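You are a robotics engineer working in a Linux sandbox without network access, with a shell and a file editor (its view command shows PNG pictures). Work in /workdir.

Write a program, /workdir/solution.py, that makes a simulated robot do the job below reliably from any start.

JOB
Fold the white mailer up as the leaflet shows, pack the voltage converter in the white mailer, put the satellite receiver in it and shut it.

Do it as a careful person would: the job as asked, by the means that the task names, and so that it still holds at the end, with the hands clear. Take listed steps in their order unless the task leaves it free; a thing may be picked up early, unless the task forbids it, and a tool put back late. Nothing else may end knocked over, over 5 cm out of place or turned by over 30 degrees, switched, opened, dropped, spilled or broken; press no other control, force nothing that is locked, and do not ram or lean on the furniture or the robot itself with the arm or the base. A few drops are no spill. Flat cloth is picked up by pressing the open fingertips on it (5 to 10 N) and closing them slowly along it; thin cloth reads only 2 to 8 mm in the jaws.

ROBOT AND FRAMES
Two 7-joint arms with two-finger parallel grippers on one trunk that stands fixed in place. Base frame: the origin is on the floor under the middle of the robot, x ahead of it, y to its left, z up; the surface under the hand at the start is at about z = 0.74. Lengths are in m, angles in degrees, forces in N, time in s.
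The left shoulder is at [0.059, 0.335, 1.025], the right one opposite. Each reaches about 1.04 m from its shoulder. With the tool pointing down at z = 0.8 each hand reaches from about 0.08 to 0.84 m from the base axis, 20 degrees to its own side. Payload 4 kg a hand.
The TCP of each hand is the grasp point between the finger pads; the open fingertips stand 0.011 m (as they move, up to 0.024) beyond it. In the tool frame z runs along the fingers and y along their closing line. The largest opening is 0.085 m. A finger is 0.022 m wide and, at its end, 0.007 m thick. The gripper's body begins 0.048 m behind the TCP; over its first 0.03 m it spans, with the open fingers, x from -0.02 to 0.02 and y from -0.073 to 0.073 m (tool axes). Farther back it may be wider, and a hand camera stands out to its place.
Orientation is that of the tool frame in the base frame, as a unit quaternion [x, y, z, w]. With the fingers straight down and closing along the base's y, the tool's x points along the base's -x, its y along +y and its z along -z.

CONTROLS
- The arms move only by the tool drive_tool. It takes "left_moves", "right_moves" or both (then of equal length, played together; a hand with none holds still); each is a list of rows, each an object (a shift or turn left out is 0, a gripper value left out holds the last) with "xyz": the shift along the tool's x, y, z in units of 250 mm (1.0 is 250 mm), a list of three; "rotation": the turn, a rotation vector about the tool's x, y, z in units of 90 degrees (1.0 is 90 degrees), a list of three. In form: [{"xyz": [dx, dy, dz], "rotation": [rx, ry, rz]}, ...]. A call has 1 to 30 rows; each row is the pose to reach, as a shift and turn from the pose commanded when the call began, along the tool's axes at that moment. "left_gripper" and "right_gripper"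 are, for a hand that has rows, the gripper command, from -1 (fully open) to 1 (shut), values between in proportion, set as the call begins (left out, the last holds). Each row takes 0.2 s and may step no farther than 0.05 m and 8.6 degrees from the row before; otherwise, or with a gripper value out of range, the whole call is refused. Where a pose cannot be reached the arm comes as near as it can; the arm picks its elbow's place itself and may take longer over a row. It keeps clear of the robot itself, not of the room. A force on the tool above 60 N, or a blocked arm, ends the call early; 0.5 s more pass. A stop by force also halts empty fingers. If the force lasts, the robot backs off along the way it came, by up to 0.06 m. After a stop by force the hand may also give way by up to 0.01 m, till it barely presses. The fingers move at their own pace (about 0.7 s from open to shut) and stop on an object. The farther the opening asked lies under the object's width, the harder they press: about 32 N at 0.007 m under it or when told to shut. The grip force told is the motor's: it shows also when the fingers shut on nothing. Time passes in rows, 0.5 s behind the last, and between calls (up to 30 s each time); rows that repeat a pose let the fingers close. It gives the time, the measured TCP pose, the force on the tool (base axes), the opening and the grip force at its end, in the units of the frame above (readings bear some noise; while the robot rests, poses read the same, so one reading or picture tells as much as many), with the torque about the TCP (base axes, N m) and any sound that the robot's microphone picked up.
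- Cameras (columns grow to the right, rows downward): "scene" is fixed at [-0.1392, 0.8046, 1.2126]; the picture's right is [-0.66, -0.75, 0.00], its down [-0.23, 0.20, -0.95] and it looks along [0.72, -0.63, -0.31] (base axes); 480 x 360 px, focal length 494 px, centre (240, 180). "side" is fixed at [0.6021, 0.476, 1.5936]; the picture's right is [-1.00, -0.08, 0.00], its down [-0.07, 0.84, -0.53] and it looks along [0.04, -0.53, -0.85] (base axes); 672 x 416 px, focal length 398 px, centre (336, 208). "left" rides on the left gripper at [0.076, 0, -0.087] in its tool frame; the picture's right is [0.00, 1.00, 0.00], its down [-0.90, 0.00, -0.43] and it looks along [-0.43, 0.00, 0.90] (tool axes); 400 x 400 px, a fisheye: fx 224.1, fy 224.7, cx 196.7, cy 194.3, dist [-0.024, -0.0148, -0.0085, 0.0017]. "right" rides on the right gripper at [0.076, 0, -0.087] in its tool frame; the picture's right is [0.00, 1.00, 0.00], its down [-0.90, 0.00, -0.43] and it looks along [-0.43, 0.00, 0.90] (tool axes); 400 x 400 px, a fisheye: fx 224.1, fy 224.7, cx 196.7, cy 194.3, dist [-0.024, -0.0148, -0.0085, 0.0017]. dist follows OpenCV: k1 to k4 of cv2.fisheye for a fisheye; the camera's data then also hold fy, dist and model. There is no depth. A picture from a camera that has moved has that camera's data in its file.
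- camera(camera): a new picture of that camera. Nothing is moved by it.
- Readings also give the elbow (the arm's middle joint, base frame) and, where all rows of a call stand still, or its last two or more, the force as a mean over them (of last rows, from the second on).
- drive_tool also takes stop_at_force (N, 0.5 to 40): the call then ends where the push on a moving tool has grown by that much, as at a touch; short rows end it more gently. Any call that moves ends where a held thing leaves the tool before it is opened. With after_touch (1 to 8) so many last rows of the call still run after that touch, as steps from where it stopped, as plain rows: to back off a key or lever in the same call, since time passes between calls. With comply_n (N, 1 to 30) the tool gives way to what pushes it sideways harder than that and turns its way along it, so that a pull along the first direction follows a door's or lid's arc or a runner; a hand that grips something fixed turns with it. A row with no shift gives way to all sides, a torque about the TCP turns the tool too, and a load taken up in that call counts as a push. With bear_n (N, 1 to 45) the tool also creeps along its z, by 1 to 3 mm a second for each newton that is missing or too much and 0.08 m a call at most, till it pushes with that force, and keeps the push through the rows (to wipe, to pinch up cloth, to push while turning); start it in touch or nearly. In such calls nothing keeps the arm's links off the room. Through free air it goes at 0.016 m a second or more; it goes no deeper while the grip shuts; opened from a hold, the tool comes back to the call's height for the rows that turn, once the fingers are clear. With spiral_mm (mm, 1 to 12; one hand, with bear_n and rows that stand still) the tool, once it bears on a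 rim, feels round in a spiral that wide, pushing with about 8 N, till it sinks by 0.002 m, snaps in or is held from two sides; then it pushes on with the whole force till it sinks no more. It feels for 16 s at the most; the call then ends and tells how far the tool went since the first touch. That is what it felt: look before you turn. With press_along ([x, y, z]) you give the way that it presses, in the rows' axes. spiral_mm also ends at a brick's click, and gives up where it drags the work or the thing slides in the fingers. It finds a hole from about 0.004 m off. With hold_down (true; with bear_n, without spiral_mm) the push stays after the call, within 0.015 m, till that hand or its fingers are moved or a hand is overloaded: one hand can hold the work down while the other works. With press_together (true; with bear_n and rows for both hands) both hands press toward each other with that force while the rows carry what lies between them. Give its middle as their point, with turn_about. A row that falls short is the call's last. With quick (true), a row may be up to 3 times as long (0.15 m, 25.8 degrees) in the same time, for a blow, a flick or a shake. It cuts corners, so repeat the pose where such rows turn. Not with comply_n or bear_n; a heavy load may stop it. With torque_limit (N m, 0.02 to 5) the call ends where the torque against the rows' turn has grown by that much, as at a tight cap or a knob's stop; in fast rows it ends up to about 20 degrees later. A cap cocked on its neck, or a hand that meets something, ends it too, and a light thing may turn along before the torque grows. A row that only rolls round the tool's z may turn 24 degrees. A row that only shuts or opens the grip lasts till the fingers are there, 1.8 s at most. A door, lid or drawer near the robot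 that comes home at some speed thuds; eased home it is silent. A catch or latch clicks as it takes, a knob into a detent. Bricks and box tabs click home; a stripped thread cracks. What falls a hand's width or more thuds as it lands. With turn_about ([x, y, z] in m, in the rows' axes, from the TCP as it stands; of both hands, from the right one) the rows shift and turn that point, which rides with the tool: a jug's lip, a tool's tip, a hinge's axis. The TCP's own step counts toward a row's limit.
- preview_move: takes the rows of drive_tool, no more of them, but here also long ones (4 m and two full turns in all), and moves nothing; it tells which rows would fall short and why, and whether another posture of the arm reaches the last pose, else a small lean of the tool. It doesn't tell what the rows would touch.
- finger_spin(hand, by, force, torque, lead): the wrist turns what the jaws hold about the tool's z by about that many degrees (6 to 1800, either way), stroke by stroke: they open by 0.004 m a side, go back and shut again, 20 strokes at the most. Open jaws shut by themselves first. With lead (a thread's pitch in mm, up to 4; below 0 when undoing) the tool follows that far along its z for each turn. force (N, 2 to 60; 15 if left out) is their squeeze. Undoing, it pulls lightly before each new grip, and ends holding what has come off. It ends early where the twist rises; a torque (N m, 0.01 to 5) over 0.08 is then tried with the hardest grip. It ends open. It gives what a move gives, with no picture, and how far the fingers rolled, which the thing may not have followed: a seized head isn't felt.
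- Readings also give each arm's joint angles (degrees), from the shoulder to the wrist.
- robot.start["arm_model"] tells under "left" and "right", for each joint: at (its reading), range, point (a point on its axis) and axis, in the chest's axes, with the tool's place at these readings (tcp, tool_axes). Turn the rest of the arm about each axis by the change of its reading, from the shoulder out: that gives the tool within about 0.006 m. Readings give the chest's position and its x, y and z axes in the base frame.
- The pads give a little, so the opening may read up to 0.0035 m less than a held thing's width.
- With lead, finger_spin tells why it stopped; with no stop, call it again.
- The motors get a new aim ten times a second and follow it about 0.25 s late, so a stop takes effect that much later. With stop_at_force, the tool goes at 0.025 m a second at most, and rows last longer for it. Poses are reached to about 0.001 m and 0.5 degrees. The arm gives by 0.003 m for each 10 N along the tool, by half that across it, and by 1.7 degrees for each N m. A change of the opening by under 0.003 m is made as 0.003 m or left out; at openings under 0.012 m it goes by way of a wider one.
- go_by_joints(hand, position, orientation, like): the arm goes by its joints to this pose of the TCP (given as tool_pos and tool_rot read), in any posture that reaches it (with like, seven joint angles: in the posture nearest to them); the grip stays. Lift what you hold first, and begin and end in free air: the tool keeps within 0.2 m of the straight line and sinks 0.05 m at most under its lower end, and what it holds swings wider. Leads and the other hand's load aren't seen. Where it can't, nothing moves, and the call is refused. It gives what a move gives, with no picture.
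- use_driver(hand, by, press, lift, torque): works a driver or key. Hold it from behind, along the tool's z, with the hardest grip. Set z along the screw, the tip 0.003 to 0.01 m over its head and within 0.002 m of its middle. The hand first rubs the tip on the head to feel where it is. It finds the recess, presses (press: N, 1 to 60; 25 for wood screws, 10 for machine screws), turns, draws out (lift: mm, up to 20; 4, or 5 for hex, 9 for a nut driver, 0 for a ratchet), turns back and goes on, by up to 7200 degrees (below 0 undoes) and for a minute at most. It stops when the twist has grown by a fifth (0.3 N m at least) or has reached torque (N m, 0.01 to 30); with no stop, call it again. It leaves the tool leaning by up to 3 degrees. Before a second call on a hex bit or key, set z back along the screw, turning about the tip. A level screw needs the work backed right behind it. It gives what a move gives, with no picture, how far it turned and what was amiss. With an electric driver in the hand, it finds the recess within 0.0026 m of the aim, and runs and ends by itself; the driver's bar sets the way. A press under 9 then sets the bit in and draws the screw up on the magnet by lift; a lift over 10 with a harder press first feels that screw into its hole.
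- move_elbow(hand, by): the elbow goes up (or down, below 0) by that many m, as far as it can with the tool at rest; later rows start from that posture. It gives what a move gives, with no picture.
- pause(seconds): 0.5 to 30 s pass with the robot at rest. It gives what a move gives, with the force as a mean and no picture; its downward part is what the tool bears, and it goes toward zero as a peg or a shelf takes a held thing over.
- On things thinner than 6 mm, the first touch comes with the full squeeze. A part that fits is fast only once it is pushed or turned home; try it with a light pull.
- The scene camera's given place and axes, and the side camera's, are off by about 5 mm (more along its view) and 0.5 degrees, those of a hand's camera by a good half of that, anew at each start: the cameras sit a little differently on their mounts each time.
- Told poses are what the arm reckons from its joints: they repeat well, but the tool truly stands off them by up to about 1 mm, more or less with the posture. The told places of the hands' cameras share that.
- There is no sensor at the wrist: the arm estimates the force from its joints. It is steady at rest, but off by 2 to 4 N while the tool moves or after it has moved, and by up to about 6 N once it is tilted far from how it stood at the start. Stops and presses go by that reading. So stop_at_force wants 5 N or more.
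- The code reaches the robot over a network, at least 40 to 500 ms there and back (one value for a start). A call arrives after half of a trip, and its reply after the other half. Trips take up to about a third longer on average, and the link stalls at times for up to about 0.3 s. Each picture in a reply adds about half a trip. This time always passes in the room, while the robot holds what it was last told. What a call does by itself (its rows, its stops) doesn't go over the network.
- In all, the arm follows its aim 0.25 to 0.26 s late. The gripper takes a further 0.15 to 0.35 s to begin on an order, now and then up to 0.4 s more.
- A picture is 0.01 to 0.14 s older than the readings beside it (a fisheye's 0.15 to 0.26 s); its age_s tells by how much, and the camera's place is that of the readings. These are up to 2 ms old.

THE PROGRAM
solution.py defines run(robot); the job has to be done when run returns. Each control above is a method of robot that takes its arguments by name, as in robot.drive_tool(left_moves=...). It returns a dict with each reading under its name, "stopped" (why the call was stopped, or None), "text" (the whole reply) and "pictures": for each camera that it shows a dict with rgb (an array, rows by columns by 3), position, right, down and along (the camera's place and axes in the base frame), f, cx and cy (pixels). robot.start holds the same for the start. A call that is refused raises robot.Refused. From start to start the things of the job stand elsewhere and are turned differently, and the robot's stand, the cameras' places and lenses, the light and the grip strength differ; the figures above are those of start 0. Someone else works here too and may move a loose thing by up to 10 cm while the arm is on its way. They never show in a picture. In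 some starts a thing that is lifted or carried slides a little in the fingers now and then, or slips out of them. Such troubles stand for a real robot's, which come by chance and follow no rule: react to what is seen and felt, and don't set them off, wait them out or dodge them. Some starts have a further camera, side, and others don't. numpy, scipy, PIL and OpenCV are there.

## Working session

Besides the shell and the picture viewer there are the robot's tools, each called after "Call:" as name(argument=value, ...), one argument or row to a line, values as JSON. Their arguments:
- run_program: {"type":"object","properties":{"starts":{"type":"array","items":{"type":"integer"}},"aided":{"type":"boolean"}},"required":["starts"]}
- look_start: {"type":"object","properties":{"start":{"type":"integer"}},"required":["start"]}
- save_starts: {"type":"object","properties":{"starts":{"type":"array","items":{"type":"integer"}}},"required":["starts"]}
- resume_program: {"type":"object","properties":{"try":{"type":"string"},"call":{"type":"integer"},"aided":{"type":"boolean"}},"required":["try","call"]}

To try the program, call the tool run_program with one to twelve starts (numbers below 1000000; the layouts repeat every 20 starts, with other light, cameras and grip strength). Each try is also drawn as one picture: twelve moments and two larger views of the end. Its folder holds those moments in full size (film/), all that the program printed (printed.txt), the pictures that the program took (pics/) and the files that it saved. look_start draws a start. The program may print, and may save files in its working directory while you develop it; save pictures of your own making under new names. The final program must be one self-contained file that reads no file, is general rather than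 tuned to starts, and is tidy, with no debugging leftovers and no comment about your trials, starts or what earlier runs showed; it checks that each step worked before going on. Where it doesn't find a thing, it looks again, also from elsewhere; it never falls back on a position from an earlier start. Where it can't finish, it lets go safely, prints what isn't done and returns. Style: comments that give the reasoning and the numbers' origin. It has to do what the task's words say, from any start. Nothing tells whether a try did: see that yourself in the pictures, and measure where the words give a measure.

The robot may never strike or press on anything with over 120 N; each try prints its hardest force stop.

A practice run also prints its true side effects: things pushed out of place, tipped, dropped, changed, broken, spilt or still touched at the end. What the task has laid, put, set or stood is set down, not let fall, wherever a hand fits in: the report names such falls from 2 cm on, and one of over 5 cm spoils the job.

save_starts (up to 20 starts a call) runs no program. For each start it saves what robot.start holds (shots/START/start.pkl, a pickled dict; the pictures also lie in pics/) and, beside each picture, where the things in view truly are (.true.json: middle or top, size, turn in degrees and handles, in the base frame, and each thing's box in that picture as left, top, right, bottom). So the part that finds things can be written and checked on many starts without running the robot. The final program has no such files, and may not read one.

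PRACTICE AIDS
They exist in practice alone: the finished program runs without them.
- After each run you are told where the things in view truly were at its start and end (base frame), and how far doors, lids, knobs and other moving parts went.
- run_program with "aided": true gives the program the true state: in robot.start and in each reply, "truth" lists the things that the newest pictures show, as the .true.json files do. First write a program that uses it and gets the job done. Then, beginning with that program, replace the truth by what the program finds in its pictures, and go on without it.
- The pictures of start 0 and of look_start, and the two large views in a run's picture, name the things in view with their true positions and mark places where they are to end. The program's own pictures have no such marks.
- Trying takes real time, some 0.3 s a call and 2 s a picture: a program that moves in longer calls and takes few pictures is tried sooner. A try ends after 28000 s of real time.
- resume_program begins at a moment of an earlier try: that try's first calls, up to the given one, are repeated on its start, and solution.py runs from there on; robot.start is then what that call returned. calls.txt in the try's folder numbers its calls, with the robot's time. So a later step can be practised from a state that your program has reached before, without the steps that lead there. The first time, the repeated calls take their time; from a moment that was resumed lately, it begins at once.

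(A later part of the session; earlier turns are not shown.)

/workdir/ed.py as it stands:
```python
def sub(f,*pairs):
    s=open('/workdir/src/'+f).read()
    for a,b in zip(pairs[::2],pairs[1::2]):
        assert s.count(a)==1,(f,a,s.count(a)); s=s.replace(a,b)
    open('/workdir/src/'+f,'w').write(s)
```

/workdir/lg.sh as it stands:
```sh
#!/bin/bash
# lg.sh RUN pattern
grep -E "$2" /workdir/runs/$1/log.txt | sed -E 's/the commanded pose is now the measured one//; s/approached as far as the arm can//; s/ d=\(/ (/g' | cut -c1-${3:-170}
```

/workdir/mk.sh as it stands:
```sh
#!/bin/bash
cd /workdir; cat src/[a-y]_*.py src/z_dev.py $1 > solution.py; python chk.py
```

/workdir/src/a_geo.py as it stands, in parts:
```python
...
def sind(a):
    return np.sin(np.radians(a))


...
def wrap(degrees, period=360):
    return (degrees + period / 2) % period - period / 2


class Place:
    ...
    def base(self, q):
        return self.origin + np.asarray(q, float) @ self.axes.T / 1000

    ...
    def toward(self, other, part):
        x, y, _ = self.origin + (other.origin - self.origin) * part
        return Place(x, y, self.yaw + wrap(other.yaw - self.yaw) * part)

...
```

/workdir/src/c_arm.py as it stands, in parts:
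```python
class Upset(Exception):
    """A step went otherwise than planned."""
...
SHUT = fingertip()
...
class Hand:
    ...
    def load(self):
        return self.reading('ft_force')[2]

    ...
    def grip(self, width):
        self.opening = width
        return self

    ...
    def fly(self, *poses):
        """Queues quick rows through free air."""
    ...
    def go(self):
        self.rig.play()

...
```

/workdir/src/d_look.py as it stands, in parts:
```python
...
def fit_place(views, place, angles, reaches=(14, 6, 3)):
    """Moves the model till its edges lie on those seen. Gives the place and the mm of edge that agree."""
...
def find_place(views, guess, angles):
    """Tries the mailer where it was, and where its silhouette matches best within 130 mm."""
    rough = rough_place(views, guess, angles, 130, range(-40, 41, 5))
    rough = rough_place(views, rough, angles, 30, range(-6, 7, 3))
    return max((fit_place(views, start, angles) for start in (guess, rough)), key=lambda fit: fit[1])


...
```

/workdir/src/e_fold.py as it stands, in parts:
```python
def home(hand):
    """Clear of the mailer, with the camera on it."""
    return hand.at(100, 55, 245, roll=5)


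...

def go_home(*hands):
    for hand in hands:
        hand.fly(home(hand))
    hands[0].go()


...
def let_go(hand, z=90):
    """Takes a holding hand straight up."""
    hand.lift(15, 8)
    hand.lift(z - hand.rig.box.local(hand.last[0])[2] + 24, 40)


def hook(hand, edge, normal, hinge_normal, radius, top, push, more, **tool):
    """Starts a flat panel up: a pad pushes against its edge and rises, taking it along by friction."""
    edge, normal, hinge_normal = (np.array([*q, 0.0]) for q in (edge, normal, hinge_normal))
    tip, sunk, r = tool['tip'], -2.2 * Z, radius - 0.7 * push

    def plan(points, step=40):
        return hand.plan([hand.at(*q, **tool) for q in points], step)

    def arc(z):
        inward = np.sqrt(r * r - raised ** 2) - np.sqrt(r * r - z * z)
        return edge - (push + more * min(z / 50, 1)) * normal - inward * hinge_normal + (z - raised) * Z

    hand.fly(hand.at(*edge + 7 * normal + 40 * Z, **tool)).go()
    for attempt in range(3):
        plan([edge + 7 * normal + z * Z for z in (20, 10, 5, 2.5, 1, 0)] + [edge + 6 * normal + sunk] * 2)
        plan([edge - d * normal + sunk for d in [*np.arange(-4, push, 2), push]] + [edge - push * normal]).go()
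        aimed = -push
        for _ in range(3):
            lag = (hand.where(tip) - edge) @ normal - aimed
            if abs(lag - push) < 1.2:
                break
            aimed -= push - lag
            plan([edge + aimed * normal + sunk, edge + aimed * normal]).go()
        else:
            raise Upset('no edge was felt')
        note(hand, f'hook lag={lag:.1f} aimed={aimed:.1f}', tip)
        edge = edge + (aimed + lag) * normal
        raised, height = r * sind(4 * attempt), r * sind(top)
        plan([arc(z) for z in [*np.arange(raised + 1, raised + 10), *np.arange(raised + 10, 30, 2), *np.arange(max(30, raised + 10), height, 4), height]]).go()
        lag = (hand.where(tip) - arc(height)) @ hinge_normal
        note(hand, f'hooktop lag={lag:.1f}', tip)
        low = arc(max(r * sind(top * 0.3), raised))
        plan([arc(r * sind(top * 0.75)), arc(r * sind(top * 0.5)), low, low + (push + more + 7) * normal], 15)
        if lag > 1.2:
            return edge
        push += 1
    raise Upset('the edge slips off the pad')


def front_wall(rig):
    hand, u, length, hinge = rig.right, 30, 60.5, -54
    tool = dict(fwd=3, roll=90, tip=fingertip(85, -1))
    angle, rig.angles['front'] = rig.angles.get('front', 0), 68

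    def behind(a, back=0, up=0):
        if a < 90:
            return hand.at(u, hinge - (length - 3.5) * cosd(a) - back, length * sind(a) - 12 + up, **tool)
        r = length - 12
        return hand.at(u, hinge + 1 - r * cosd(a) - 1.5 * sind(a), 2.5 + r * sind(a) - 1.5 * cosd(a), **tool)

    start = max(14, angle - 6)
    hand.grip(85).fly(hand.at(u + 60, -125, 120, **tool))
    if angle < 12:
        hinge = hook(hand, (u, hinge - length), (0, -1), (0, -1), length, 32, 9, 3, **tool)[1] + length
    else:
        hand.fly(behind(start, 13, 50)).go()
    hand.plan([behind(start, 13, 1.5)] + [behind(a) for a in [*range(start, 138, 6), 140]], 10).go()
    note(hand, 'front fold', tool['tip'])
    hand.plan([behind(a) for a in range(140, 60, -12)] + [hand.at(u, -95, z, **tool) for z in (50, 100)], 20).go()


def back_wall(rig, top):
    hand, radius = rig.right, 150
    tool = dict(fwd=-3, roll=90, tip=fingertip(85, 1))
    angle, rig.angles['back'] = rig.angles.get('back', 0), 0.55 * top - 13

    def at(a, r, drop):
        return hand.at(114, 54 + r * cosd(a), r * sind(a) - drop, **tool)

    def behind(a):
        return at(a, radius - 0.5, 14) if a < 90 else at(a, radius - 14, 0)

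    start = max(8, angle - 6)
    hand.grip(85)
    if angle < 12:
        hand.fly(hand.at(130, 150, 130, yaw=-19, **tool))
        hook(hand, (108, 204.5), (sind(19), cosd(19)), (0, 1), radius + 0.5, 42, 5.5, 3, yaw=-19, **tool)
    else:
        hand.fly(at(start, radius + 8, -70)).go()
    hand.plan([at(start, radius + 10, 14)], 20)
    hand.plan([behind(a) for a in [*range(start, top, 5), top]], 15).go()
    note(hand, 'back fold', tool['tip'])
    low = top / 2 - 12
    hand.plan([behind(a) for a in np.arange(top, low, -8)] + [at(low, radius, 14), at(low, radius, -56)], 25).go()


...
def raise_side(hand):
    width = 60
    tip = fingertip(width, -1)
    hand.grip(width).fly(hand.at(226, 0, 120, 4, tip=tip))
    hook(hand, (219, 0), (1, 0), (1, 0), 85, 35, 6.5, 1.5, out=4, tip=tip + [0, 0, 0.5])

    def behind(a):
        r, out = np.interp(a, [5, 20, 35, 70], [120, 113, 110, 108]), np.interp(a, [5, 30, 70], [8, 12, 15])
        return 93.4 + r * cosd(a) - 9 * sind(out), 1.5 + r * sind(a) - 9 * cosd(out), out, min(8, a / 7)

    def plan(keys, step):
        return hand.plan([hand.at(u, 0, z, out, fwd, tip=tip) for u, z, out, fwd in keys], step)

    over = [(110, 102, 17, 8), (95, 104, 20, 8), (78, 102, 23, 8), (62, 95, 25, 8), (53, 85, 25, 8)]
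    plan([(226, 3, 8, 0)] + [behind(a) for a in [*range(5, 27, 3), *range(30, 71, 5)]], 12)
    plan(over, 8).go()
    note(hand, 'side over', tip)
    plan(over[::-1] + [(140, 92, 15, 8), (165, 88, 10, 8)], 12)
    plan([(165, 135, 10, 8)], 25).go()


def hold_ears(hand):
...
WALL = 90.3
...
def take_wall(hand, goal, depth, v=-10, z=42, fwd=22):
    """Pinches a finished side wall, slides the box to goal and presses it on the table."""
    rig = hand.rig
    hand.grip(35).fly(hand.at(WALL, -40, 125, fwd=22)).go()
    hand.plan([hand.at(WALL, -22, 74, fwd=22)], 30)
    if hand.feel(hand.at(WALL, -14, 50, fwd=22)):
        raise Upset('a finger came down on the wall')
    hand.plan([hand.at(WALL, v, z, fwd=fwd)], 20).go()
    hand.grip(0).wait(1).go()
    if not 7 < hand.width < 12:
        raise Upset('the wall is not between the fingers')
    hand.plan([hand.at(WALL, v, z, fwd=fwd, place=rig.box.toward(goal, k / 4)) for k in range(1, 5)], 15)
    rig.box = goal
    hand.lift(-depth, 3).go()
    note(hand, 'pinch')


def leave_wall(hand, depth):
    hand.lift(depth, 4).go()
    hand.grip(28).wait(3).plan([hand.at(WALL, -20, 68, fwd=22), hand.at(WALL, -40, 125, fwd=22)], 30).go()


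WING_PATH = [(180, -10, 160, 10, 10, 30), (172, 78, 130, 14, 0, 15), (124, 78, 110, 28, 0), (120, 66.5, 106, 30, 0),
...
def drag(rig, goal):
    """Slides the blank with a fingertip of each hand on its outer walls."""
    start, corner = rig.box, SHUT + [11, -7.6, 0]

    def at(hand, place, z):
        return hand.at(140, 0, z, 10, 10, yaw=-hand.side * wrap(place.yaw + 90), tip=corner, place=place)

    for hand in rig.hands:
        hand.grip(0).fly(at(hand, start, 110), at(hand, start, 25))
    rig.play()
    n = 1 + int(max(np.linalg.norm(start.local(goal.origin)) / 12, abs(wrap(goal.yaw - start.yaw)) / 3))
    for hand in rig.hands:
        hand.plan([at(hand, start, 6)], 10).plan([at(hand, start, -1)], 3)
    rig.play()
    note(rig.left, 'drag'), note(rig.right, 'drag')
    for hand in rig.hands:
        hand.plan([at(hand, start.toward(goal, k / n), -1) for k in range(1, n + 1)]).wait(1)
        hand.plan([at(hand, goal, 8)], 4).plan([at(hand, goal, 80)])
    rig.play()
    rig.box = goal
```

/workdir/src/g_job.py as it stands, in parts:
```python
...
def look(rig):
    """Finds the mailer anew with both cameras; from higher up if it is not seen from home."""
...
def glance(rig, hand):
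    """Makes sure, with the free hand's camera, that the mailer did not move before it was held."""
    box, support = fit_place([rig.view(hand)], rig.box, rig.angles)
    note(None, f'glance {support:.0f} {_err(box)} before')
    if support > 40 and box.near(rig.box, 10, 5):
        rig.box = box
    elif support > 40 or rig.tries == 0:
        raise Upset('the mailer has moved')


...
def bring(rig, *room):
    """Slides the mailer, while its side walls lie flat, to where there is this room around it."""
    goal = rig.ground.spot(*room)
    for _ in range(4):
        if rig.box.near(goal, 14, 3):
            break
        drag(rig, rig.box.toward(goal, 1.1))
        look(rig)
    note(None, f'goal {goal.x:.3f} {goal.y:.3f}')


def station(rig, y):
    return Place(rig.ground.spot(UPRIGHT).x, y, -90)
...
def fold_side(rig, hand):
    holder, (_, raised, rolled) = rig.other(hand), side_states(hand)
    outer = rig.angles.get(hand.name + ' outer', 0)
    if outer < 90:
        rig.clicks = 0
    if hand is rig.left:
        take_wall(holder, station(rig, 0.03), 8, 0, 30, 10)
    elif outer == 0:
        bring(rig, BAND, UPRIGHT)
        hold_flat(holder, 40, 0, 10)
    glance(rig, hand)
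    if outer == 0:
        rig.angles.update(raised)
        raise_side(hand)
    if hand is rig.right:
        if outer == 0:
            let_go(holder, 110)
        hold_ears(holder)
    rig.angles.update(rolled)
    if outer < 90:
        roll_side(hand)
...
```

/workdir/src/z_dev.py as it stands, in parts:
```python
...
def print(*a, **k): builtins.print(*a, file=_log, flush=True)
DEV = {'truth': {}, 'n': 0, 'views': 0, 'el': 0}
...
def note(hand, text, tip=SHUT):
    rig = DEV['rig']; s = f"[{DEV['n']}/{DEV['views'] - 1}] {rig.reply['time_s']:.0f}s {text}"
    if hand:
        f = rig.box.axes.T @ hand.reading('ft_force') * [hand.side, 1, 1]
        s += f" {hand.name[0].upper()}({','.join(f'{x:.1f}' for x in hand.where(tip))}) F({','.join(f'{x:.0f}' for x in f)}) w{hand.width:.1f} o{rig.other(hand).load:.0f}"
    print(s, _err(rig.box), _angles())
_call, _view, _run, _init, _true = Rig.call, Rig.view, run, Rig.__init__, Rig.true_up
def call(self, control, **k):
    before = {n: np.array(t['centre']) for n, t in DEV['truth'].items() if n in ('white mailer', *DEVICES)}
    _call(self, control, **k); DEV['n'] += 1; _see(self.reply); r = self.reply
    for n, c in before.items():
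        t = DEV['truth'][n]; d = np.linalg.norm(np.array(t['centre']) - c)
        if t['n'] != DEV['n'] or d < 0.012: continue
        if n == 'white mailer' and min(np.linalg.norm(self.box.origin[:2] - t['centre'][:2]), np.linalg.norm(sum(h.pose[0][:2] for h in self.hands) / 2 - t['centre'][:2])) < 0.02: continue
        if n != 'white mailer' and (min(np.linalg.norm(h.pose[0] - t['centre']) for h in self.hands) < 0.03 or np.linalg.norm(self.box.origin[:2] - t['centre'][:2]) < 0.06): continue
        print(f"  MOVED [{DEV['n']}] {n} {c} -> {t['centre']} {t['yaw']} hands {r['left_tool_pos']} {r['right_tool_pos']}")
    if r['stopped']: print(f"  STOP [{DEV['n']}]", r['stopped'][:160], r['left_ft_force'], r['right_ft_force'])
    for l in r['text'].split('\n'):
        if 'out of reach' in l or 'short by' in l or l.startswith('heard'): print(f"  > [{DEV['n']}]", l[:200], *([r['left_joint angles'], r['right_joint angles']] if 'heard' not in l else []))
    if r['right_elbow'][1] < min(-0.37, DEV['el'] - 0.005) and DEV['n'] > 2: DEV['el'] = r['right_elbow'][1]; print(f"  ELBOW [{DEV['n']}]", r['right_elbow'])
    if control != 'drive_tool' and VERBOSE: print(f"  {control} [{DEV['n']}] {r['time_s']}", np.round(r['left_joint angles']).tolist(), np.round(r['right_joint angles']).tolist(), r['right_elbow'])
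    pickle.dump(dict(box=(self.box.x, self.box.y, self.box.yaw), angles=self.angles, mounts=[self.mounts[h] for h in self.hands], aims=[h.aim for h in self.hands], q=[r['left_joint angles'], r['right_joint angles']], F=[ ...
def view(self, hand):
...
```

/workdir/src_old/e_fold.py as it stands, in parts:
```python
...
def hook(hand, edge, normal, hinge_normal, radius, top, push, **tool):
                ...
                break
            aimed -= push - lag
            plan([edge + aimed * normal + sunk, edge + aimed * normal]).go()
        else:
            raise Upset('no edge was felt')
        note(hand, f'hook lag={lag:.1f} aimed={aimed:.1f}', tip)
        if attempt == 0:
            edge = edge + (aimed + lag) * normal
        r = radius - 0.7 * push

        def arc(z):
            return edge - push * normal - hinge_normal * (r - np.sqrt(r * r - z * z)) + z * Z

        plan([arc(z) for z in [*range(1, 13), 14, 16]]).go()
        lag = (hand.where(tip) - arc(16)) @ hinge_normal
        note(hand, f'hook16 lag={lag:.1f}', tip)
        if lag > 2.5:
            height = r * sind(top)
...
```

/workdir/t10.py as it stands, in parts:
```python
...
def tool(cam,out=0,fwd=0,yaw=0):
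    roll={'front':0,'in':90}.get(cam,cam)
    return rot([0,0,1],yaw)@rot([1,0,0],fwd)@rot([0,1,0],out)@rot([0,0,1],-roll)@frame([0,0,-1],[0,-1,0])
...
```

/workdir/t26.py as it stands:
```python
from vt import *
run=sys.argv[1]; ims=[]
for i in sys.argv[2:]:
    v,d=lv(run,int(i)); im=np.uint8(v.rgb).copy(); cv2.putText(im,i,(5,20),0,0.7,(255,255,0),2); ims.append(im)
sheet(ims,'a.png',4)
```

```bash
cd /workdir; for s in 40 41 42 45 49 51 52 54 55 56; do echo "--- $s"; ./lg.sh 069_start$s "hook|back fold|RETRY|== raise|== crease" 150 | awk '/== raise/{p=1} /== crease/{p=0} p' | head -12; done
```

```text
--- 40
[50/18] 80s == raise the back wall (-0.8,-0.1,-0.1) 
[67/23] 104s hook lag=5.4 aimed=-7.1 R(108.0,202.7,1.8) F(-1,10,2) w85.2 o43 (-0.7,0.2,-0.2) 
[69/23] 114s hooktop lag=-0.9 R(104.6,156.3,97.9) F(-1,-0,-0) w84.8 o43 (-0.6,0.0,-0.4) L=6
[70/23] 119s hook lag=5.3 aimed=-6.5 R(107.3,201.7,2.2) F(0,10,2) w85.6 o43 (-0.5,0.2,-0.3) 
[72/23] 127s hooktop lag=0.5 R(106.9,156.0,86.7) F(3,1,1) w85.2 o42 (-0.6,0.1,-0.5) BW=17 RLW=11 L=40
[74/23] 134s hook lag=7.3 aimed=-9.3 R(107.2,199.7,3.7) F(3,11,2) w85.6 o42 (-0.5,0.1,-0.5) BW=-0 RLW=1 L=14
[75/23] 139s hooktop lag=0.8 R(106.7,154.6,77.6) F(4,3,1) w85.2 o42 (-0.3,0.0,-0.5) BW=15 RLW=11 L=43
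[80/25] 147s RETRY (-0.5,0.4,-0.0) tilt1
[88/26] 161s hook lag=4.6 aimed=-10.7 R(105.9,198.8,4.2) F(2,7,4) w85.6 o44 (-1.4,-0.2,-0.0) 
[90/26] 170s hooktop lag=0.3 R(103.0,153.3,99.4) F(-1,1,-1) w85.2 o44 (-1.3,-0.2,-0.0) BW=21 RLW=10 L=39
[91/26] 175s hook lag=5.8 aimed=-6.5 R(106.2,197.9,4.2) F(0,10,2) w85.6 o44 (-1.3,-0.1,-0.1) BW=-0 RLW=2 L=17
[93/26] 184s hooktop lag=0.2 R(103.4,152.0,87.6) F(1,0,-1) w85.2 o44 (-1.2,-0.1,-0.1) BW=22 RLW=10 L=38
--- 41
[34/12] 67s == raise the back wall (0.1,-0.5,0.1) 
[50/17] 98s hook lag=4.6 aimed=-5.5 R(107.6,203.7,1.5) F(-0,12,1) w85.7 o45 (0.6,-0.2,0.1) 
[52/17] 108s hooktop lag=0.3 R(104.7,158.2,98.5) F(1,3,1) w85.3 o45 (0.6,-0.2,0.1) L=6
[53/17] 113s hook lag=5.4 aimed=-6.5 R(107.0,202.7,2.2) F(-0,12,-0) w85.7 o45 (0.7,-0.2,0.1) 
[55/17] 122s hooktop lag=1.4 R(107.2,157.6,87.5) F(4,6,-0) w85.3 o45 (1.0,-0.2,0.1) BW=18 RLW=11 L=39
[57/17] 130s back fold R(114.1,31.1,134.1) F(0,5,0) w85.3 o45 (0.9,-0.2,0.1) BW=79 RLW=7 L=35
--- 42
[48/18] 94s == raise the back wall (0.1,0.3,-0.0) 
[61/21] 119s hook lag=5.4 aimed=-6.8 R(107.4,203.2,2.1) F(1,8,-0) w85.3 o44 (-0.2,0.2,-0.0) 
[63/21] 128s hooktop lag=4.2 R(107.3,161.7,101.7) F(4,5,3) w85.5 o44 (-0.0,0.2,-0.1) BW=33 L=15 RLW=7
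[65/21] 137s back fold R(114.3,30.7,133.3) F(0,-1,-0) w85.3 o44 (0.3,0.1,-0.1) BW=95 L=8
--- 45
[42/16] 71s == raise the back wall (0.1,-0.6,0.3) 
[59/21] 98s hook lag=5.4 aimed=-6.8 R(107.5,203.2,1.9) F(1,10,-1) w85.5 o45 (0.3,-0.3,0.3) 
[61/21] 106s hooktop lag=-0.2 R(104.4,157.3,98.2) F(-1,1,-2) w85.1 o45 (0.3,-0.4,0.2) L=6
[62/21] 112s hook lag=5.3 aimed=-6.5 R(107.1,202.1,2.7) F(1,12,-0) w85.5 o45 (0.4,-0.3,0.2) 
[64/21] 120s hooktop lag=1.0 R(107.2,156.8,87.1) F(3,4,-1) w85.1 o45 (0.6,-0.5,0.0) BW=17 L=40 RLW=11
[66/21] 126s hook lag=7.1 aimed=-9.3 R(106.6,200.0,4.4) F(1,12,1) w85.5 o45 (0.6,-0.4,0.1) BW=-0 L=14 RLW=2
[67/21] 132s hooktop lag=1.0 R(106.0,154.9,77.3) F(1,4,-3) w85.1 o45 (1.0,-0.5,0.0) BW=16 L=42 RLW=11
[72/23] 139s RETRY (-0.2,-0.1,0.2) tilt1
[80/24] 153s hook lag=4.5 aimed=-9.7 R(106.1,199.6,2.4) F(0,8,-0) w85.5 o44 (-1.1,-0.2,0.4) 
[82/24] 162s hooktop lag=0.0 R(103.8,153.9,98.9) F(1,2,-2) w85.1 o44 (-0.7,-0.3,0.4) BW=20 L=39 RLW=10
[83/24] 167s hook lag=6.5 aimed=-6.5 R(106.5,199.5,3.1) F(1,10,-0) w85.5 o44 (-0.7,-0.2,0.4) BW=-0 L=15 RLW=2
[85/24] 175s hooktop lag=0.0 R(102.9,153.2,88.0) F(-0,2,-3) w85.1 o44 (-0.7,-0.4,0.3) BW=22 L=38 RLW=11
--- 49
[34/12] 59s == raise the back wall (-0.2,-0.6,-0.0) 
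[51/17] 86s hook lag=5.5 aimed=-7.1 R(106.5,203.3,2.5) F(0,9,-1) w85.5 o46 (0.8,-0.6,0.1) 
[53/17] 95s hooktop lag=0.4 R(104.4,157.7,98.8) F(0,0,-1) w85.2 o45 (0.9,-0.7,-0.1) L=5
[54/17] 101s hook lag=5.6 aimed=-6.5 R(106.9,202.2,2.7) F(0,8,-1) w85.5 o46 (0.9,-0.7,-0.1) 
[56/17] 109s hooktop lag=1.5 R(107.2,157.3,86.8) F(2,3,-0) w85.2 o45 (1.0,-0.8,-0.3) BW=16 RLW=11 L=41
[58/17] 116s back fold R(114.3,31.1,134.2) F(0,1,1) w85.2 o45 (1.1,-0.8,-0.2) BW=75 RLW=7
--- 51
[33/12] 63s == raise the back wall (-1.2,-0.2,-0.1) 
[45/15] 86s hook lag=4.3 aimed=-5.5 R(108.1,203.2,0.7) F(-2,7,-0) w85.3 o46 (-0.6,-0.4,0.0) 
[47/15] 96s hooktop lag=3.5 R(108.2,161.2,100.2) F(3,6,-1) w85.6 o46 (-0.6,-0.5,-0.1) L=23 BW=27 RLW=8
[49/15] 103s back fold R(114.5,30.2,134.3) F(1,1,-2) w85.3 o45 (-0.3,-0.5,-0.1) L=16 BW=91
--- 52
[32/12] 71s == raise the back wall (-0.4,0.1,-0.2) 
[45/15] 93s hook lag=5.3 aimed=-6.9 R(107.6,203.0,1.2) F(1,11,-0) w85.1 o44 (0.1,-0.2,-0.3) 
[47/15] 102s hooktop lag=0.3 R(104.4,157.7,98.4) F(-0,-0,0) w84.7 o44 (0.1,-0.8,-0.5) L=6
[48/15] 108s hook lag=5.8 aimed=-6.5 R(107.1,202.4,1.8) F(2,9,1) w85.5 o44 (0.1,-0.8,-0.5) 
[50/15] 116s hooktop lag=2.0 R(106.7,158.1,87.7) F(4,4,1) w85.1 o44 (0.2,-0.8,-0.6) L=38 BW=18 RLW=10
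[52/15] 123s back fold R(113.9,30.5,133.9) F(1,1,2) w85.1 o44 (0.2,-1.0,-0.7) L=34 BW=79 RLW=7
--- 54
[41/16] 92s == raise the back wall (-0.1,-0.5,-0.2) 
[54/19] 121s hook lag=5.4 aimed=-6.9 R(107.1,203.2,1.1) F(1,8,-2) w85.3 o50 (0.0,-0.4,-0.0) 
[56/19] 131s hooktop lag=-0.2 R(104.5,157.1,98.5) F(-0,1,-2) w85.3 o49 (0.1,-0.8,-0.2) L=5
[57/19] 136s hook lag=5.9 aimed=-6.5 R(107.0,202.6,2.4) F(3,8,-1) w85.6 o49 (0.1,-0.9,-0.2) 
[59/19] 145s hooktop lag=2.0 R(106.8,158.2,88.4) F(4,5,-1) w85.3 o49 (0.3,-0.9,-0.2) BW=17 L=39 RLW=11
[61/19] 153s back fold R(113.6,30.0,134.0) F(1,4,2) w85.3 o49 (0.3,-1.1,-0.3) BW=78 L=36 RLW=7
--- 55
[114/42] 173s == raise the back wall (0.2,-0.2,-0.1) 
[169/60] 250s RETRY (-0.3,0.3,-0.1) 
[224/78] 328s RETRY (-0.3,0.1,-0.1) 
[279/96] 404s RETRY (-0.4,0.2,-0.1) 
[334/114] 482s RETRY (-0.3,0.3,-0.1) 
--- 56
[49/18] 92s == raise the back wall (-1.1,-0.4,0.1) 
[66/23] 121s hook lag=5.4 aimed=-7.7 R(106.6,202.6,2.9) F(-0,10,0) w85.6 o44 (-1.3,-0.8,0.1) 
[68/23] 131s hooktop lag=-0.1 R(105.1,156.5,98.0) F(-0,1,-0) w85.1 o44 (-1.2,-0.9,0.0) BW=4 L=4
[69/23] 136s hook lag=5.8 aimed=-6.5 R(107.0,201.7,1.2) F(1,9,2) w85.6 o44 (-1.0,-0.9,-0.0) BW=1
[71/23] 145s hooktop lag=2.9 R(107.5,158.3,89.3) F(1,4,3) w85.6 o44 (-0.8,-1.0,-0.0) RLW=11 BW=22 L=31
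[73/23] 153s back fold R(114.2,30.6,133.7) F(-0,-0,2) w85.1 o44 (-0.7,-0.6,-0.0) RLW=6 BW=85 L=24
```

```bash
cd /workdir; ./lg.sh 069_start51 "." 170 | awk '/== fold in the left wing/{p=1} p' | head -60
```

```text
[244/49] 493s == fold in the left wing (0.3,0.2,-0.2) 
[250/49] 503s pinch R(89.5,-10.0,41.4) F(4,-5,14) w9.6 o1 (-0.9,1.0,0.0) L=8
[252/50] 504s glance 112 (0.7,0.2,0.2) before (-0.9,1.0,0.0) 
[255/50] 514s wing top L(43.9,47.8,109.6) F(-0,-3,2) w0.0 o9 (0.3,3.3,-0.5) LLW=172 L=-1
[261/52] 524s look 299 (-1.1,-0.2,-0.2) before (0.9,0.2,0.2) LLW=93 L=4
[261/52] 524s judge {'left wing': 90} 1635 (-1.1,-0.2,-0.2) 
[261/52] 524s == fold in the right wing (-1.1,-0.2,-0.2) 
[267/52] 538s pinch L(91.1,-10.1,42.0) F(-0,-4,16) w9.6 o-2 (-0.7,0.0,-0.6) RWT=85
[269/53] 540s glance 128 (-0.6,-0.1,-0.5) before (-0.7,0.0,-0.6) 
  ELBOW [271] [0.3839, -0.372, 1.2899]
[272/53] 552s wing top R(44.0,48.5,109.9) F(2,-2,-1) w0.0 o12 (-1.7,1.9,0.8) L=-2 RLW=172
[278/55] 561s look 367 (-0.4,-0.3,0.0) before (-0.3,-0.1,0.1) L=3 RLW=93
[278/55] 561s judge {'right wing': 90} 1759 (-0.4,-0.3,0.0) 
[278/55] 561s == fold the tuck flap (-0.4,-0.3,0.0) 
[284/55] 572s pinch L(91.0,-10.4,42.2) F(-1,-4,16) w9.6 o-1 (-0.9,-0.0,0.0) 
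[285/56] 572s glance 108 (-0.2,1.0,-0.2) before (-0.9,-0.0,0.0) 
[287/56] 581s flap R(-0.4,1.5,150.8) F(1,-2,-1) w0.0 o14 (-0.2,1.0,-0.2) L=7 TF=107
[293/58] 590s look 343 (-0.4,-0.3,0.1) before (0.3,0.4,-0.5) L=3 TF=48
[293/58] 590s judge {'flap': 56} 1183 (-0.4,-0.3,0.1) 
[293/58] 590s == shut the lid (-0.4,-0.3,0.1) 
[299/58] 600s pinch L(90.6,-11.8,42.2) F(-0,-2,2) w9.6 o-2 (0.1,8.0,0.0) L=10 TF=54
[304/60] 605s look 339 (0.8,-1.2,-0.1) before (-1.3,9.3,-0.9) TF=44
[307/60] 618s tucked R(-0.0,-22.4,76.5) F(1,-1,2) w40.0 o1 (1.1,-10.5,-0.4) L=86 BW=91 TF=46
  MOVED [308] white mailer [0.46  0.071 0.741] -> [0.446, 0.07, 0.741] -94.0 hands [0.5459, 0.0976, 0.7893] [0.438, 0.0725, 0.8258]
[308/60] 621s lid down R(-0.1,-34.4,61.7) F(4,-1,11) w57.3 o0 (2.7,-24.2,-3.0) 
  STOP [309] stopped in row 3 (right hand): the held thing left the tool;  [2.0, 3.0, -0.8] [-1.3, -1.5, -0.2]
[313/62] 628s look 75 (-1.9,-1.3,-0.3) before (2.7,-24.5,-3.5) L=50
[316/64] 631s look 59 (0.9,-1.3,-0.2) before (-1.9,-1.3,-0.3) 
[319/66] 634s look 32 (10.5,-2.3,0.3) before (-1.9,-1.3,-0.3) 
[322/68] 637s look 32 (10.6,-2.5,0.4) before (-1.9,-1.3,-0.3) 
[325/70] 639s look 32 (10.6,-2.5,0.4) before (-1.9,-1.3,-0.3) 
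Stopped: the mailer is not to be seen. Not done: shut the lid.
[325/70] 639s END (-1.9,-1.3,-0.3) 
```

```bash
cd /workdir; grep -n "hook(" src_old/*.py | head; ls runs/069_start51 | head -80 | tr '\n' ' '; ls runs/069_start51/film; python t26.py 069_start51 57 58 59 60 61 62 63 64
```

```text
src_old/e_fold.py:43:def hook(hand, edge, normal, hinge_normal, radius, top, push, **tool):
src_old/e_fold.py:88:    hinge = hook(hand, (u, -114.5), (0, -1), (0, -1), length, 32, 7, **tool)[1] + length
src_old/e_fold.py:115:        hook(hand, (108, 204.5), (sind(19), cosd(19)), (0, 1), radius + 0.5, 42, 4.5, yaw=-19, **tool)
src_old/e_fold.py:158:    hook(hand, (219, 0), (1, 0), (1, 0), 85, 35, 5.5, out=4, tip=tip + [0, 0, 0.5])
calls.txt film film.png log.txt pics printed.txt solution.py trace.pkl view00.pkl view01.pkl view02.pkl view03.pkl view04.pkl view05.pkl view06.pkl view07.pkl view08.pkl view09.pkl view10.pkl view11.pkl view12.pkl view13.pkl view14.pkl view15.pkl view16.pkl view17.pkl view18.pkl view19.pkl view20.pkl view21.pkl view22.pkl view23.pkl view24.pkl view25.pkl view26.pkl view27.pkl view28.pkl view29.pkl view30.pkl view31.pkl view32.pkl view33.pkl view34.pkl view35.pkl view36.pkl view37.pkl view38.pkl view39.pkl view40.pkl view41.pkl view42.pkl view43.pkl view44.pkl view45.pkl view46.pkl view47.pkl view48.pkl view49.pkl view50.pkl view51.pkl view52.pkl view53.pkl view54.pkl view55.pkl view56.pkl view57.pkl view58.pkl view59.pkl view60.pkl view61.pkl view62.pkl view63.pkl view64.pkl view65.pkl view66.pkl view67.pkl view68.pkl view69.pkl view70.pkl 00_0s.png
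01_25s.png
02_63s.png
03_86s.png
04_116s.png
05_149s.png
06_207s.png
07_264s.png
08_333s.png
09_413s.png
10_542s.png
11_640s.png
```

View /workdir/v/a.png

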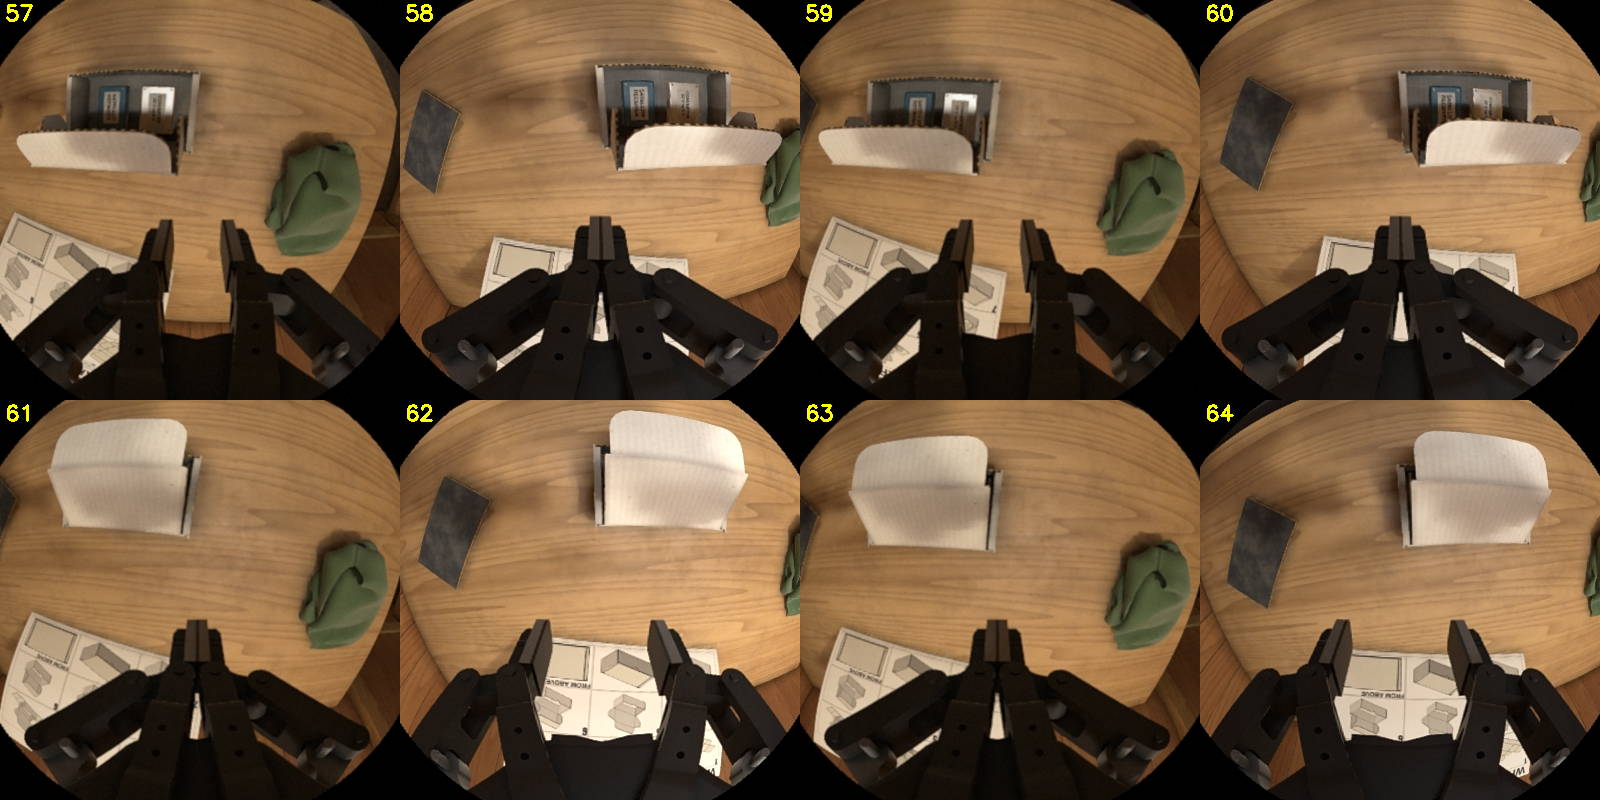

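```bash
cd /workdir; cat t23.py; sed -n 1,80p plan.py; cat t10.py | head -40; sed -n 1,12p runs/069_start51/calls.txt | cut -c1-200
```

```text
from t10 import *
def chk(keys,ang,w=0,n=3):
    keys=np.array([list(k)+[0]*(6-len(k)) for k in keys],float)
    for a,b in zip(keys,keys[1:]):
        for t in np.arange(n)/n:
            k=a+(b-a)*t; p=pose(k[:3]/1000,tool(k[5],k[3],k[4]),(0,0,tip_z(w)))
            print(np.round(k).astype(int).tolist(),clear_panels(p,w,ang,0.014))
if __name__=='__main__':
    A=dict(F=68,B=65)
    for keys in ([(156,75,80,30,18),(158,88,40,30,18),(152,97,24,30,18),(142,98,20,30,18),(141,80,21,30,18)],
                 [(158,75,80,18,18),(160,88,40,19,18),(154,97,24,21,18),(142,98,20,25,18),(141,80,21,27,18)]):
        chk(keys,A,n=2); print()
    chk([(180,-10,150,10,10,30),(172,78,130,14,0,15),(150,78,118,20,0,5),(124,78,110,27,0),(120,66.5,106,30,0),(120,66.5,106,30,0)],BOX,n=2)
# offline geometry: panel model, clearances, drawing, IK
import numpy as np, cv2, pickle
from scipy.spatial.transform import Rotation as Rot
import model
from model import rotm, box, corners, EDGES, tip_z
def hand_boxes(w):
    b=model.hand_boxes(w)
    b['wrist']=box([0,0,-0.225],[0.04,0.04,0.08])
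    b['cam']=box([0.083,0,-0.100],[0.014,0.015,0.015],rotm([0,1,0],-25.5))
    b['mount']=box([-0.045,0,-0.115],[0.015,0.02,0.02])
    b['vision']=box([0.05,0,-0.16],[0.022,0.047,0.014])
    return b
H=0.0015
def mirror(poly): return [(-a,b) for a,b in poly]
P={}  # name: parent,pivot,axis,poly
P['floor']=(None,None,None,[(-.093,-.054),(.093,-.054),(.093,.054),(-.093,.054)])
P['F']=('floor',(0,-.054),(-1,0,0),[(-.09,-.054),(.09,-.054),(.09,-.1145),(-.09,-.1145)])
P['B']=('floor',(0,.054),(1,0,0),[(-.09,.054),(.09,.054),(.09,.115),(-.09,.115)])
P['L']=('B',(0,.115),(1,0,0),[(-.082,.115),(.082,.115),(.082,.2195),(-.082,.2195)])
P['T']=('L',(0,.2195),(1,0,0),[(-.077,.2195),(.077,.2195),(.077,.255),(.071,.268),(.058,.274),(-.058,.274),(-.071,.268),(-.077,.255)])
for s,n in ((1,'r'),(-1,'l')):
    m=(lambda p:p) if s>0 else mirror; ax=(0,-s,0)
    P[n+'O']=('floor',(s*.0934,0),ax,m([(.0934,-.054),(.1543,-.054),(.1543,.054),(.0934,.054)]))
    P[n+'T']=(n+'O',(s*.1543,0),ax,m([(.1543,-.052),(.161,-.052),(.161,.052),(.1543,.052)]))
    P[n+'I']=(n+'T',(s*.161,0),ax,m([(.161,-.051),(.219,-.048),(.219,.048),(.161,.051)]))
    for t,e in ((-1,'F'),(1,'B')):
        P[n+e]=(e,(s*.09,0),ax,m([(.09,t*.057),(.139,t*.057),(.139,t*.097),(.115,t*.112),(.09,t*.112)]))
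    P[n+'W']=('L',(s*.082,0),ax,m([(.082,.117),(.095,.120),(.11,.130),(.123,.144),(.134,.160),(.134,.194),(.082,.212)]))
def samples(poly,d=0.004):
    poly=np.array(poly); pts=[]
    for a,b in zip(poly,np.roll(poly,-1,0)):
        n=max(1,int(np.linalg.norm(b-a)/0.002)); pts+=[a+(b-a)*k/n for k in range(n)]
    lo,hi=poly.min(0),poly.max(0); c=(poly*1e5).astype(np.int32)
    pts+=[(x,y) for x in np.arange(lo[0],hi[0],d) for y in np.arange(lo[1],hi[1],d) if cv2.pointPolygonTest(c,(x*1e5,y*1e5),False)>0]
    pts=np.array(pts); return np.c_[pts,np.full(len(pts),H)]
S={n:samples(p[3]) for n,p in P.items()}
def tf(n,ang):
    par,piv,ax,_=P[n]
    if par is None: return np.eye(3),np.zeros(3)
    R0,t0=tf(par,ang); R=rotm(ax,ang.get(n,0)); c=np.array([*piv,H])
    return R0@R,R0@(c-R@c)+t0
def panel_pts(ang):
    out={}
    for n in P:
        R,t=tf(n,ang); out[n]=S[n]@R.T+t
    return out
def sdf(b,pts):
    c,h,R=b; q=np.abs((pts-c)@R)-h
_hp={}
def hand_pts(w):
    k=round(w,4)
    if k not in _hp:
        out={}
        for n,(c,h,R) in hand_boxes(w).items():
            g=[np.linspace(-x,x,max(2,int(2*x/0.006)+1)) for x in h]
            G=np.stack(np.meshgrid(*g),-1).reshape(-1,3); G=G[(np.abs(np.abs(G)-h)<1e-9).any(1)]
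            if n in('wrist','base2'):
                r=np.hypot(G[:,0],G[:,1]); G[:,:2]*=np.minimum(1,h[0]/np.maximum(r,1e-9))[:,None]
            out[n]=G@R.T+c
        _hp[k]=out
    return _hp[k]
def hsdf(n,b,q):
    if n in('wrist','base2'):
        c,h,R=b; d=np.c_[np.hypot(q[:,0],q[:,1])-h[0],np.abs(q[:,2]-c[2])-h[2]]
        return np.linalg.norm(np.maximum(d,0),axis=1)+np.minimum(d.max(1),0)
    return sdf(b,q)
def clear_panels(pose,w,ang,lim=0.012):
    p,R=pose; out=[]; B=hand_boxes(w)
    for pn,pts in panel_pts(ang).items():
        q=(pts-p)@R
        ds={n:hsdf(n,b,q).min()-H for n,b in B.items()}
        pads=min((d,n) for n,d in ds.items() if n.startswith('pad')); rest=min((d,n) for n,d in ds.items() if not n.startswith('pad'))
        for d,n in (pads,rest):
            if d<lim: out.append(f'{pn}:{n}={d*1000:.1f}')
    z=min(((v@R.T+p)[:,2].min(),n) for n,v in hand_pts(w).items() if not n.startswith(('pad','back')))
    if z[0]<lim: out.append(f'table:{z[1]}={z[0]*1000:.1f}')
    return ' '.join(out)
def clear_hands(a,wa,b,wb):
    best=(9,'','')
from plan import *
def tool(cam,out=0,fwd=0,yaw=0):
    roll={'front':0,'in':90}.get(cam,cam)
    return rot([0,0,1],yaw)@rot([1,0,0],fwd)@rot([0,1,0],out)@rot([0,0,1],-roll)@frame([0,0,-1],[0,-1,0])
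BOX=dict(F=89,B=90,rF=90,rB=90,lF=90,lB=90,rO=90,rT=90,rI=90,lO=90,lT=90,lI=90)
if __name__=='__main__':
  for w in (0.052,0.058):
    for u in (0.02,0.03,0.035,0.04):
        for o in (0,-6,-10,-14):
            R=tool('front',o,10)
            p=pose([u,0.002,0.011+0.026*np.sin(np.radians(-o))],R,(0,0,tip_z(0.052)))
            print(w,u,o,clear_panels(p,w,BOX,0.01))
1 2.5 s go_by_joints
2 5.8 s go_by_joints
3 6.1 s camera
4 6.4 s camera
5 10.7 s drive_tool
6 12.4 s drive_tool
7 16.1 s drive_tool
8 17.8 s drive_tool
9 18.0 s camera
10 18.3 s camera
11 22.1 s drive_tool
12 22.4 s camera
```

```bash
cd /workdir; cat > /tmp/e.py <<'EOF'
from ed import sub
sub('e_fold.py',
"def hook(hand, edge, normal, hinge_normal, radius, top, push, more, **tool):", "def hook(hand, edge, normal, hinge_normal, radius, passes, **tool):",
"    tip, sunk, r = tool['tip'], -2.2 * Z, radius - 0.7 * push\n", "    tip, sunk, raised = tool['tip'], -2.2 * Z, 0\n",
"""        inward = np.sqrt(r * r - raised ** 2)""", """        r = radius - 0.7 * push
        inward = np.sqrt(r * r - raised ** 2)""",
"    for attempt in range(3):\n        plan([edge + 7", "    for height, push, more in passes + passes[-1:] * 2:\n        plan([edge + 7",
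"""        raised, height = r * sind(4 * attempt), r * sind(top)
""", "",
"""        low = arc(max(r * sind(top * 0.3), raised))
        plan([arc(r * sind(top * 0.75)), arc(r * sind(top * 0.5)), low, low + (push + more + 7) * normal], 15)
        if lag > 1.2:
            return edge
        push += 1
""", """        low = arc(0.32 * height)
        plan([arc(0.78 * height), arc(0.53 * height), low, low + (push + more + 7) * normal], 15)
        if lag > 1.2 and height == passes[-1][0]:
            return edge
        raised = 0.04 * radius
""",
"length, 32, 9, 3, **tool)", "length, [(29, 8, 1.5)], **tool)",
"radius + 0.5, 42, 5.5, 3, yaw=-19", "radius + 0.5, [(56, 4.5, 0), (98, 4, -0.5)], yaw=-19",
"85, 35, 6.5, 1.5, out=4", "85, [(46.5, 5.5, 0)], out=4",
"hand.grip(35).fly(hand.at(WALL, -40, 125, fwd=22)).go()", "hand.grip(35).fly(before_lid(hand), hand.at(WALL, -40, 125, fwd=22)).go()",
"hand.at(WALL, -40, 125, fwd=22)], 30).go()\n", "hand.at(WALL, -40, 125, fwd=22)], 30).go()\n    hand.fly(before_lid(hand))\n",
"""def go_home(*hands):
    for hand in hands:
        hand.fly(home(hand))
    hands[0].go()
""", """def before_lid(hand):
    return hand.at(105, -50, 235, fwd=15)
""",
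"""    start, corner = rig.box, SHUT + [11, -7.6, 0]

    def at(hand, place, z):
        return hand.at(140, 0, z, 10, 10, yaw=-hand.side * wrap(place.yaw + 90), tip=corner, place=place)
""", """    start = rig.box

    def at(hand, place, z):
        near = min(p.base([140 * hand.side, 0, 0])[0] for p in (start, goal)) < 0.39
        return hand.at(140, 0, z, 10, -15 if near else 10, yaw=-hand.side * wrap(place.yaw + 90),
                       tip=SHUT + [-11 if near else 11, -7.6, 0], place=place)
""")
sub('g_job.py',
"""    for _ in range(4):
        if rig.box.near(goal, 14, 3):
            break
        drag(rig, rig.box.toward(goal, 1.1))
        look(rig)
    note(None, f'goal {goal.x:.3f} {goal.y:.3f}')
""", """    for _ in range(4):
        if rig.box.near(goal, 14, 3):
            return
        drag(rig, rig.box.toward(goal, 1.1))
        look(rig)
        note(None, f'goal {goal.x:.3f} {goal.y:.3f}')
    if not rig.box.near(goal, 40, 8):
        raise Upset('the mailer does not slide along')
""",
"""        if outer == 0:
            let_go(holder, 110)
        hold_ears(holder)
""", """        if outer == 0:
            let_go(holder, 110)
            look(rig)
        hold_ears(holder)
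        hand.fly(hand.at(170, 0, 170, 5, 8)).go()
""")
sub('z_dev.py',
"F=[r['left_ft_force'], r['right_ft_force']], n=DEV['n'])", "F=[r['left_ft_force'], r['right_ft_force']], n=DEV['n'], control=control, args=k, was=was, widths=[h.width for h in self.hands])",
"    _call(self, control, **k); DEV", "    was = {t['name']: t['now'] for t in DEV['truth'].values() if 'now' in t}, [h.width for h in self.hands]\n    _call(self, control, **k); DEV")
EOF
python /tmp/e.py; grep -n "go_home" src/*.py; python - <<'EOF'
import pickle,numpy as np,glob,json
m=pickle.load(open('/workdir/shots/4/start.pkl','rb'))['arm_model']['left']
print([ (np.round(j['point'],3).tolist(), j['range']) for j in m['joints']] if 'joints' in m else m.keys())
d=pickle.load(open('/workdir/runs/069_start42/view10.pkl','rb')); print([k for k in d['truth']])
EOF
```

```text
dict_keys(['at', 'range', 'point', 'axis', 'slides', 'tcp', 'tool_axes'])
['white mailer', 'voltage converter', 'white mailer inside', 'satellite receiver', 'small work board', 'white mailer front wall', 'white mailer back wall', 'white mailer left outer wall', 'white mailer left front ear', 'white mailer left back ear', 'white mailer right outer wall', 'white mailer left wall top', 'white mailer right front ear', 'white mailer right back ear', 'white mailer lid', 'white mailer right wall top', 'white mailer right lid wing', 'white mailer left inner wall', 'green work shorts', 'white mailer right inner wall', 'white mailer left lid wing', 'white mailer tuck flap']
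```

```bash
cd /workdir; ./lg.sh 069_start42 "." 150 | tail -14; for s in 40 41 42 45 49 51 52 54 56; do grep -oE "look [0-9]+ d=\([^)]*\)" runs/069_start$s/log.txt | awk '$2<130' | tr '\n' ';'; echo; done
```

```text
[266/58] 538s pinch L(91.4,-10.0,42.1) F(1,-5,16) w9.5 o-0 (-0.9,-0.9,-0.3) 
[267/59] 538s glance 80 (0.3,2.8,-2.0) before (-0.9,-0.9,-0.3) 
[269/59] 547s flap R(0.4,2.1,151.1) F(-1,-3,3) w0.0 o15 (0.3,2.8,-2.0) TF=106
[275/61] 558s look 251 (0.0,0.4,0.4) before (0.2,3.0,-2.0) LWT=89 TF=53
[275/61] 558s judge {'flap': 56} 1131 (0.0,0.4,0.4) 
[275/61] 558s == shut the lid (0.0,0.4,0.4) 
[281/61] 569s pinch L(90.8,-10.8,42.0) F(0,-1,1) w9.5 o0 (-0.4,-0.1,-0.2) LIW=92
[286/63] 575s look 275 (0.7,-0.4,0.4) before (-1.0,-0.3,-0.3) 
[289/63] 587s tucked R(-0.5,-22.1,76.0) F(-0,-0,3) w41.5 o0 (-0.0,1.0,0.1) BW=91 L=67 TF=115
[290/63] 590s lid down R(0.2,-35.9,57.8) F(1,1,7) w56.5 o1 (0.0,-1.0,0.1) L=91 TF=88
[294/65] 596s look 446 (0.2,0.2,-0.2) before (0.0,-1.0,0.1) 
[294/65] 596s judge {'lid': 91, 'flap': 88} 355 (0.2,0.2,-0.2) 
The mailer is folded, packed and shut.
[294/65] 596s END (0.2,0.2,-0.2) 
look 117 d=(0.1,-1.0,0.2);look 104 d=(-0.1,9.8,2.9);look 128 d=(-0.6,1.8,0.5);
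look 60 d=(-0.6,19.3,5.5);look 88 d=(-0.2,16.3,4.7);look 117 d=(0.7,2.0,0.8);

look 81 d=(-0.3,0.3,0.4);look 73 d=(-0.9,0.0,0.6);look 65 d=(-1.2,0.0,0.2);
look 104 d=(1.8,31.1,-0.2);look 120 d=(1.8,30.2,0.1);look 116 d=(0.3,16.6,5.2);look 96 d=(-1.0,18.1,5.3);look 121 d=(0.3,16.3,5.1);
look 75 d=(-1.9,-1.3,-0.3);look 59 d=(0.9,-1.3,-0.2);look 32 d=(10.5,-2.3,0.3);look 32 d=(10.6,-2.5,0.4);look 32 d=(10.6,-2.5,0.4);
look 64 d=(-1.3,21.6,6.3);look 73 d=(-4.8,22.5,6.7);
look 121 d=(108.4,1.3,2.0);
look 111 d=(108.6,2.5,1.6);look 41 d=(103.4,3.2,2.0);look 90 d=(-2.4,-3.2,-0.8);look 91 d=(108.4,2.6,1.6);look 49 d=(103.7,3.7,2.1);
```

```bash
cd /workdir; cat > /tmp/e.py <<'EOF'
from ed import sub
sub('g_job.py',
"""    if support > 40 and box.near(rig.box, 10, 5):
        rig.box = box
""", """    if support > 40 and box.near(rig.box, 10, 5):
        if not box.near(rig.box, 4, 2.5):
            rig.box = box
""")
sub('d_look.py',
"""    return max((fit_place(views, start, angles) for start in (guess, rough)), key=lambda fit: fit[1])
""", """    stayed, moved = (fit_place(views, start, angles) for start in (guess, rough))
    return moved if moved[1] > 1.3 * stayed[1] else stayed
""")
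EOF
python /tmp/e.py; ./mk.sh
```

```text
(no output)
```

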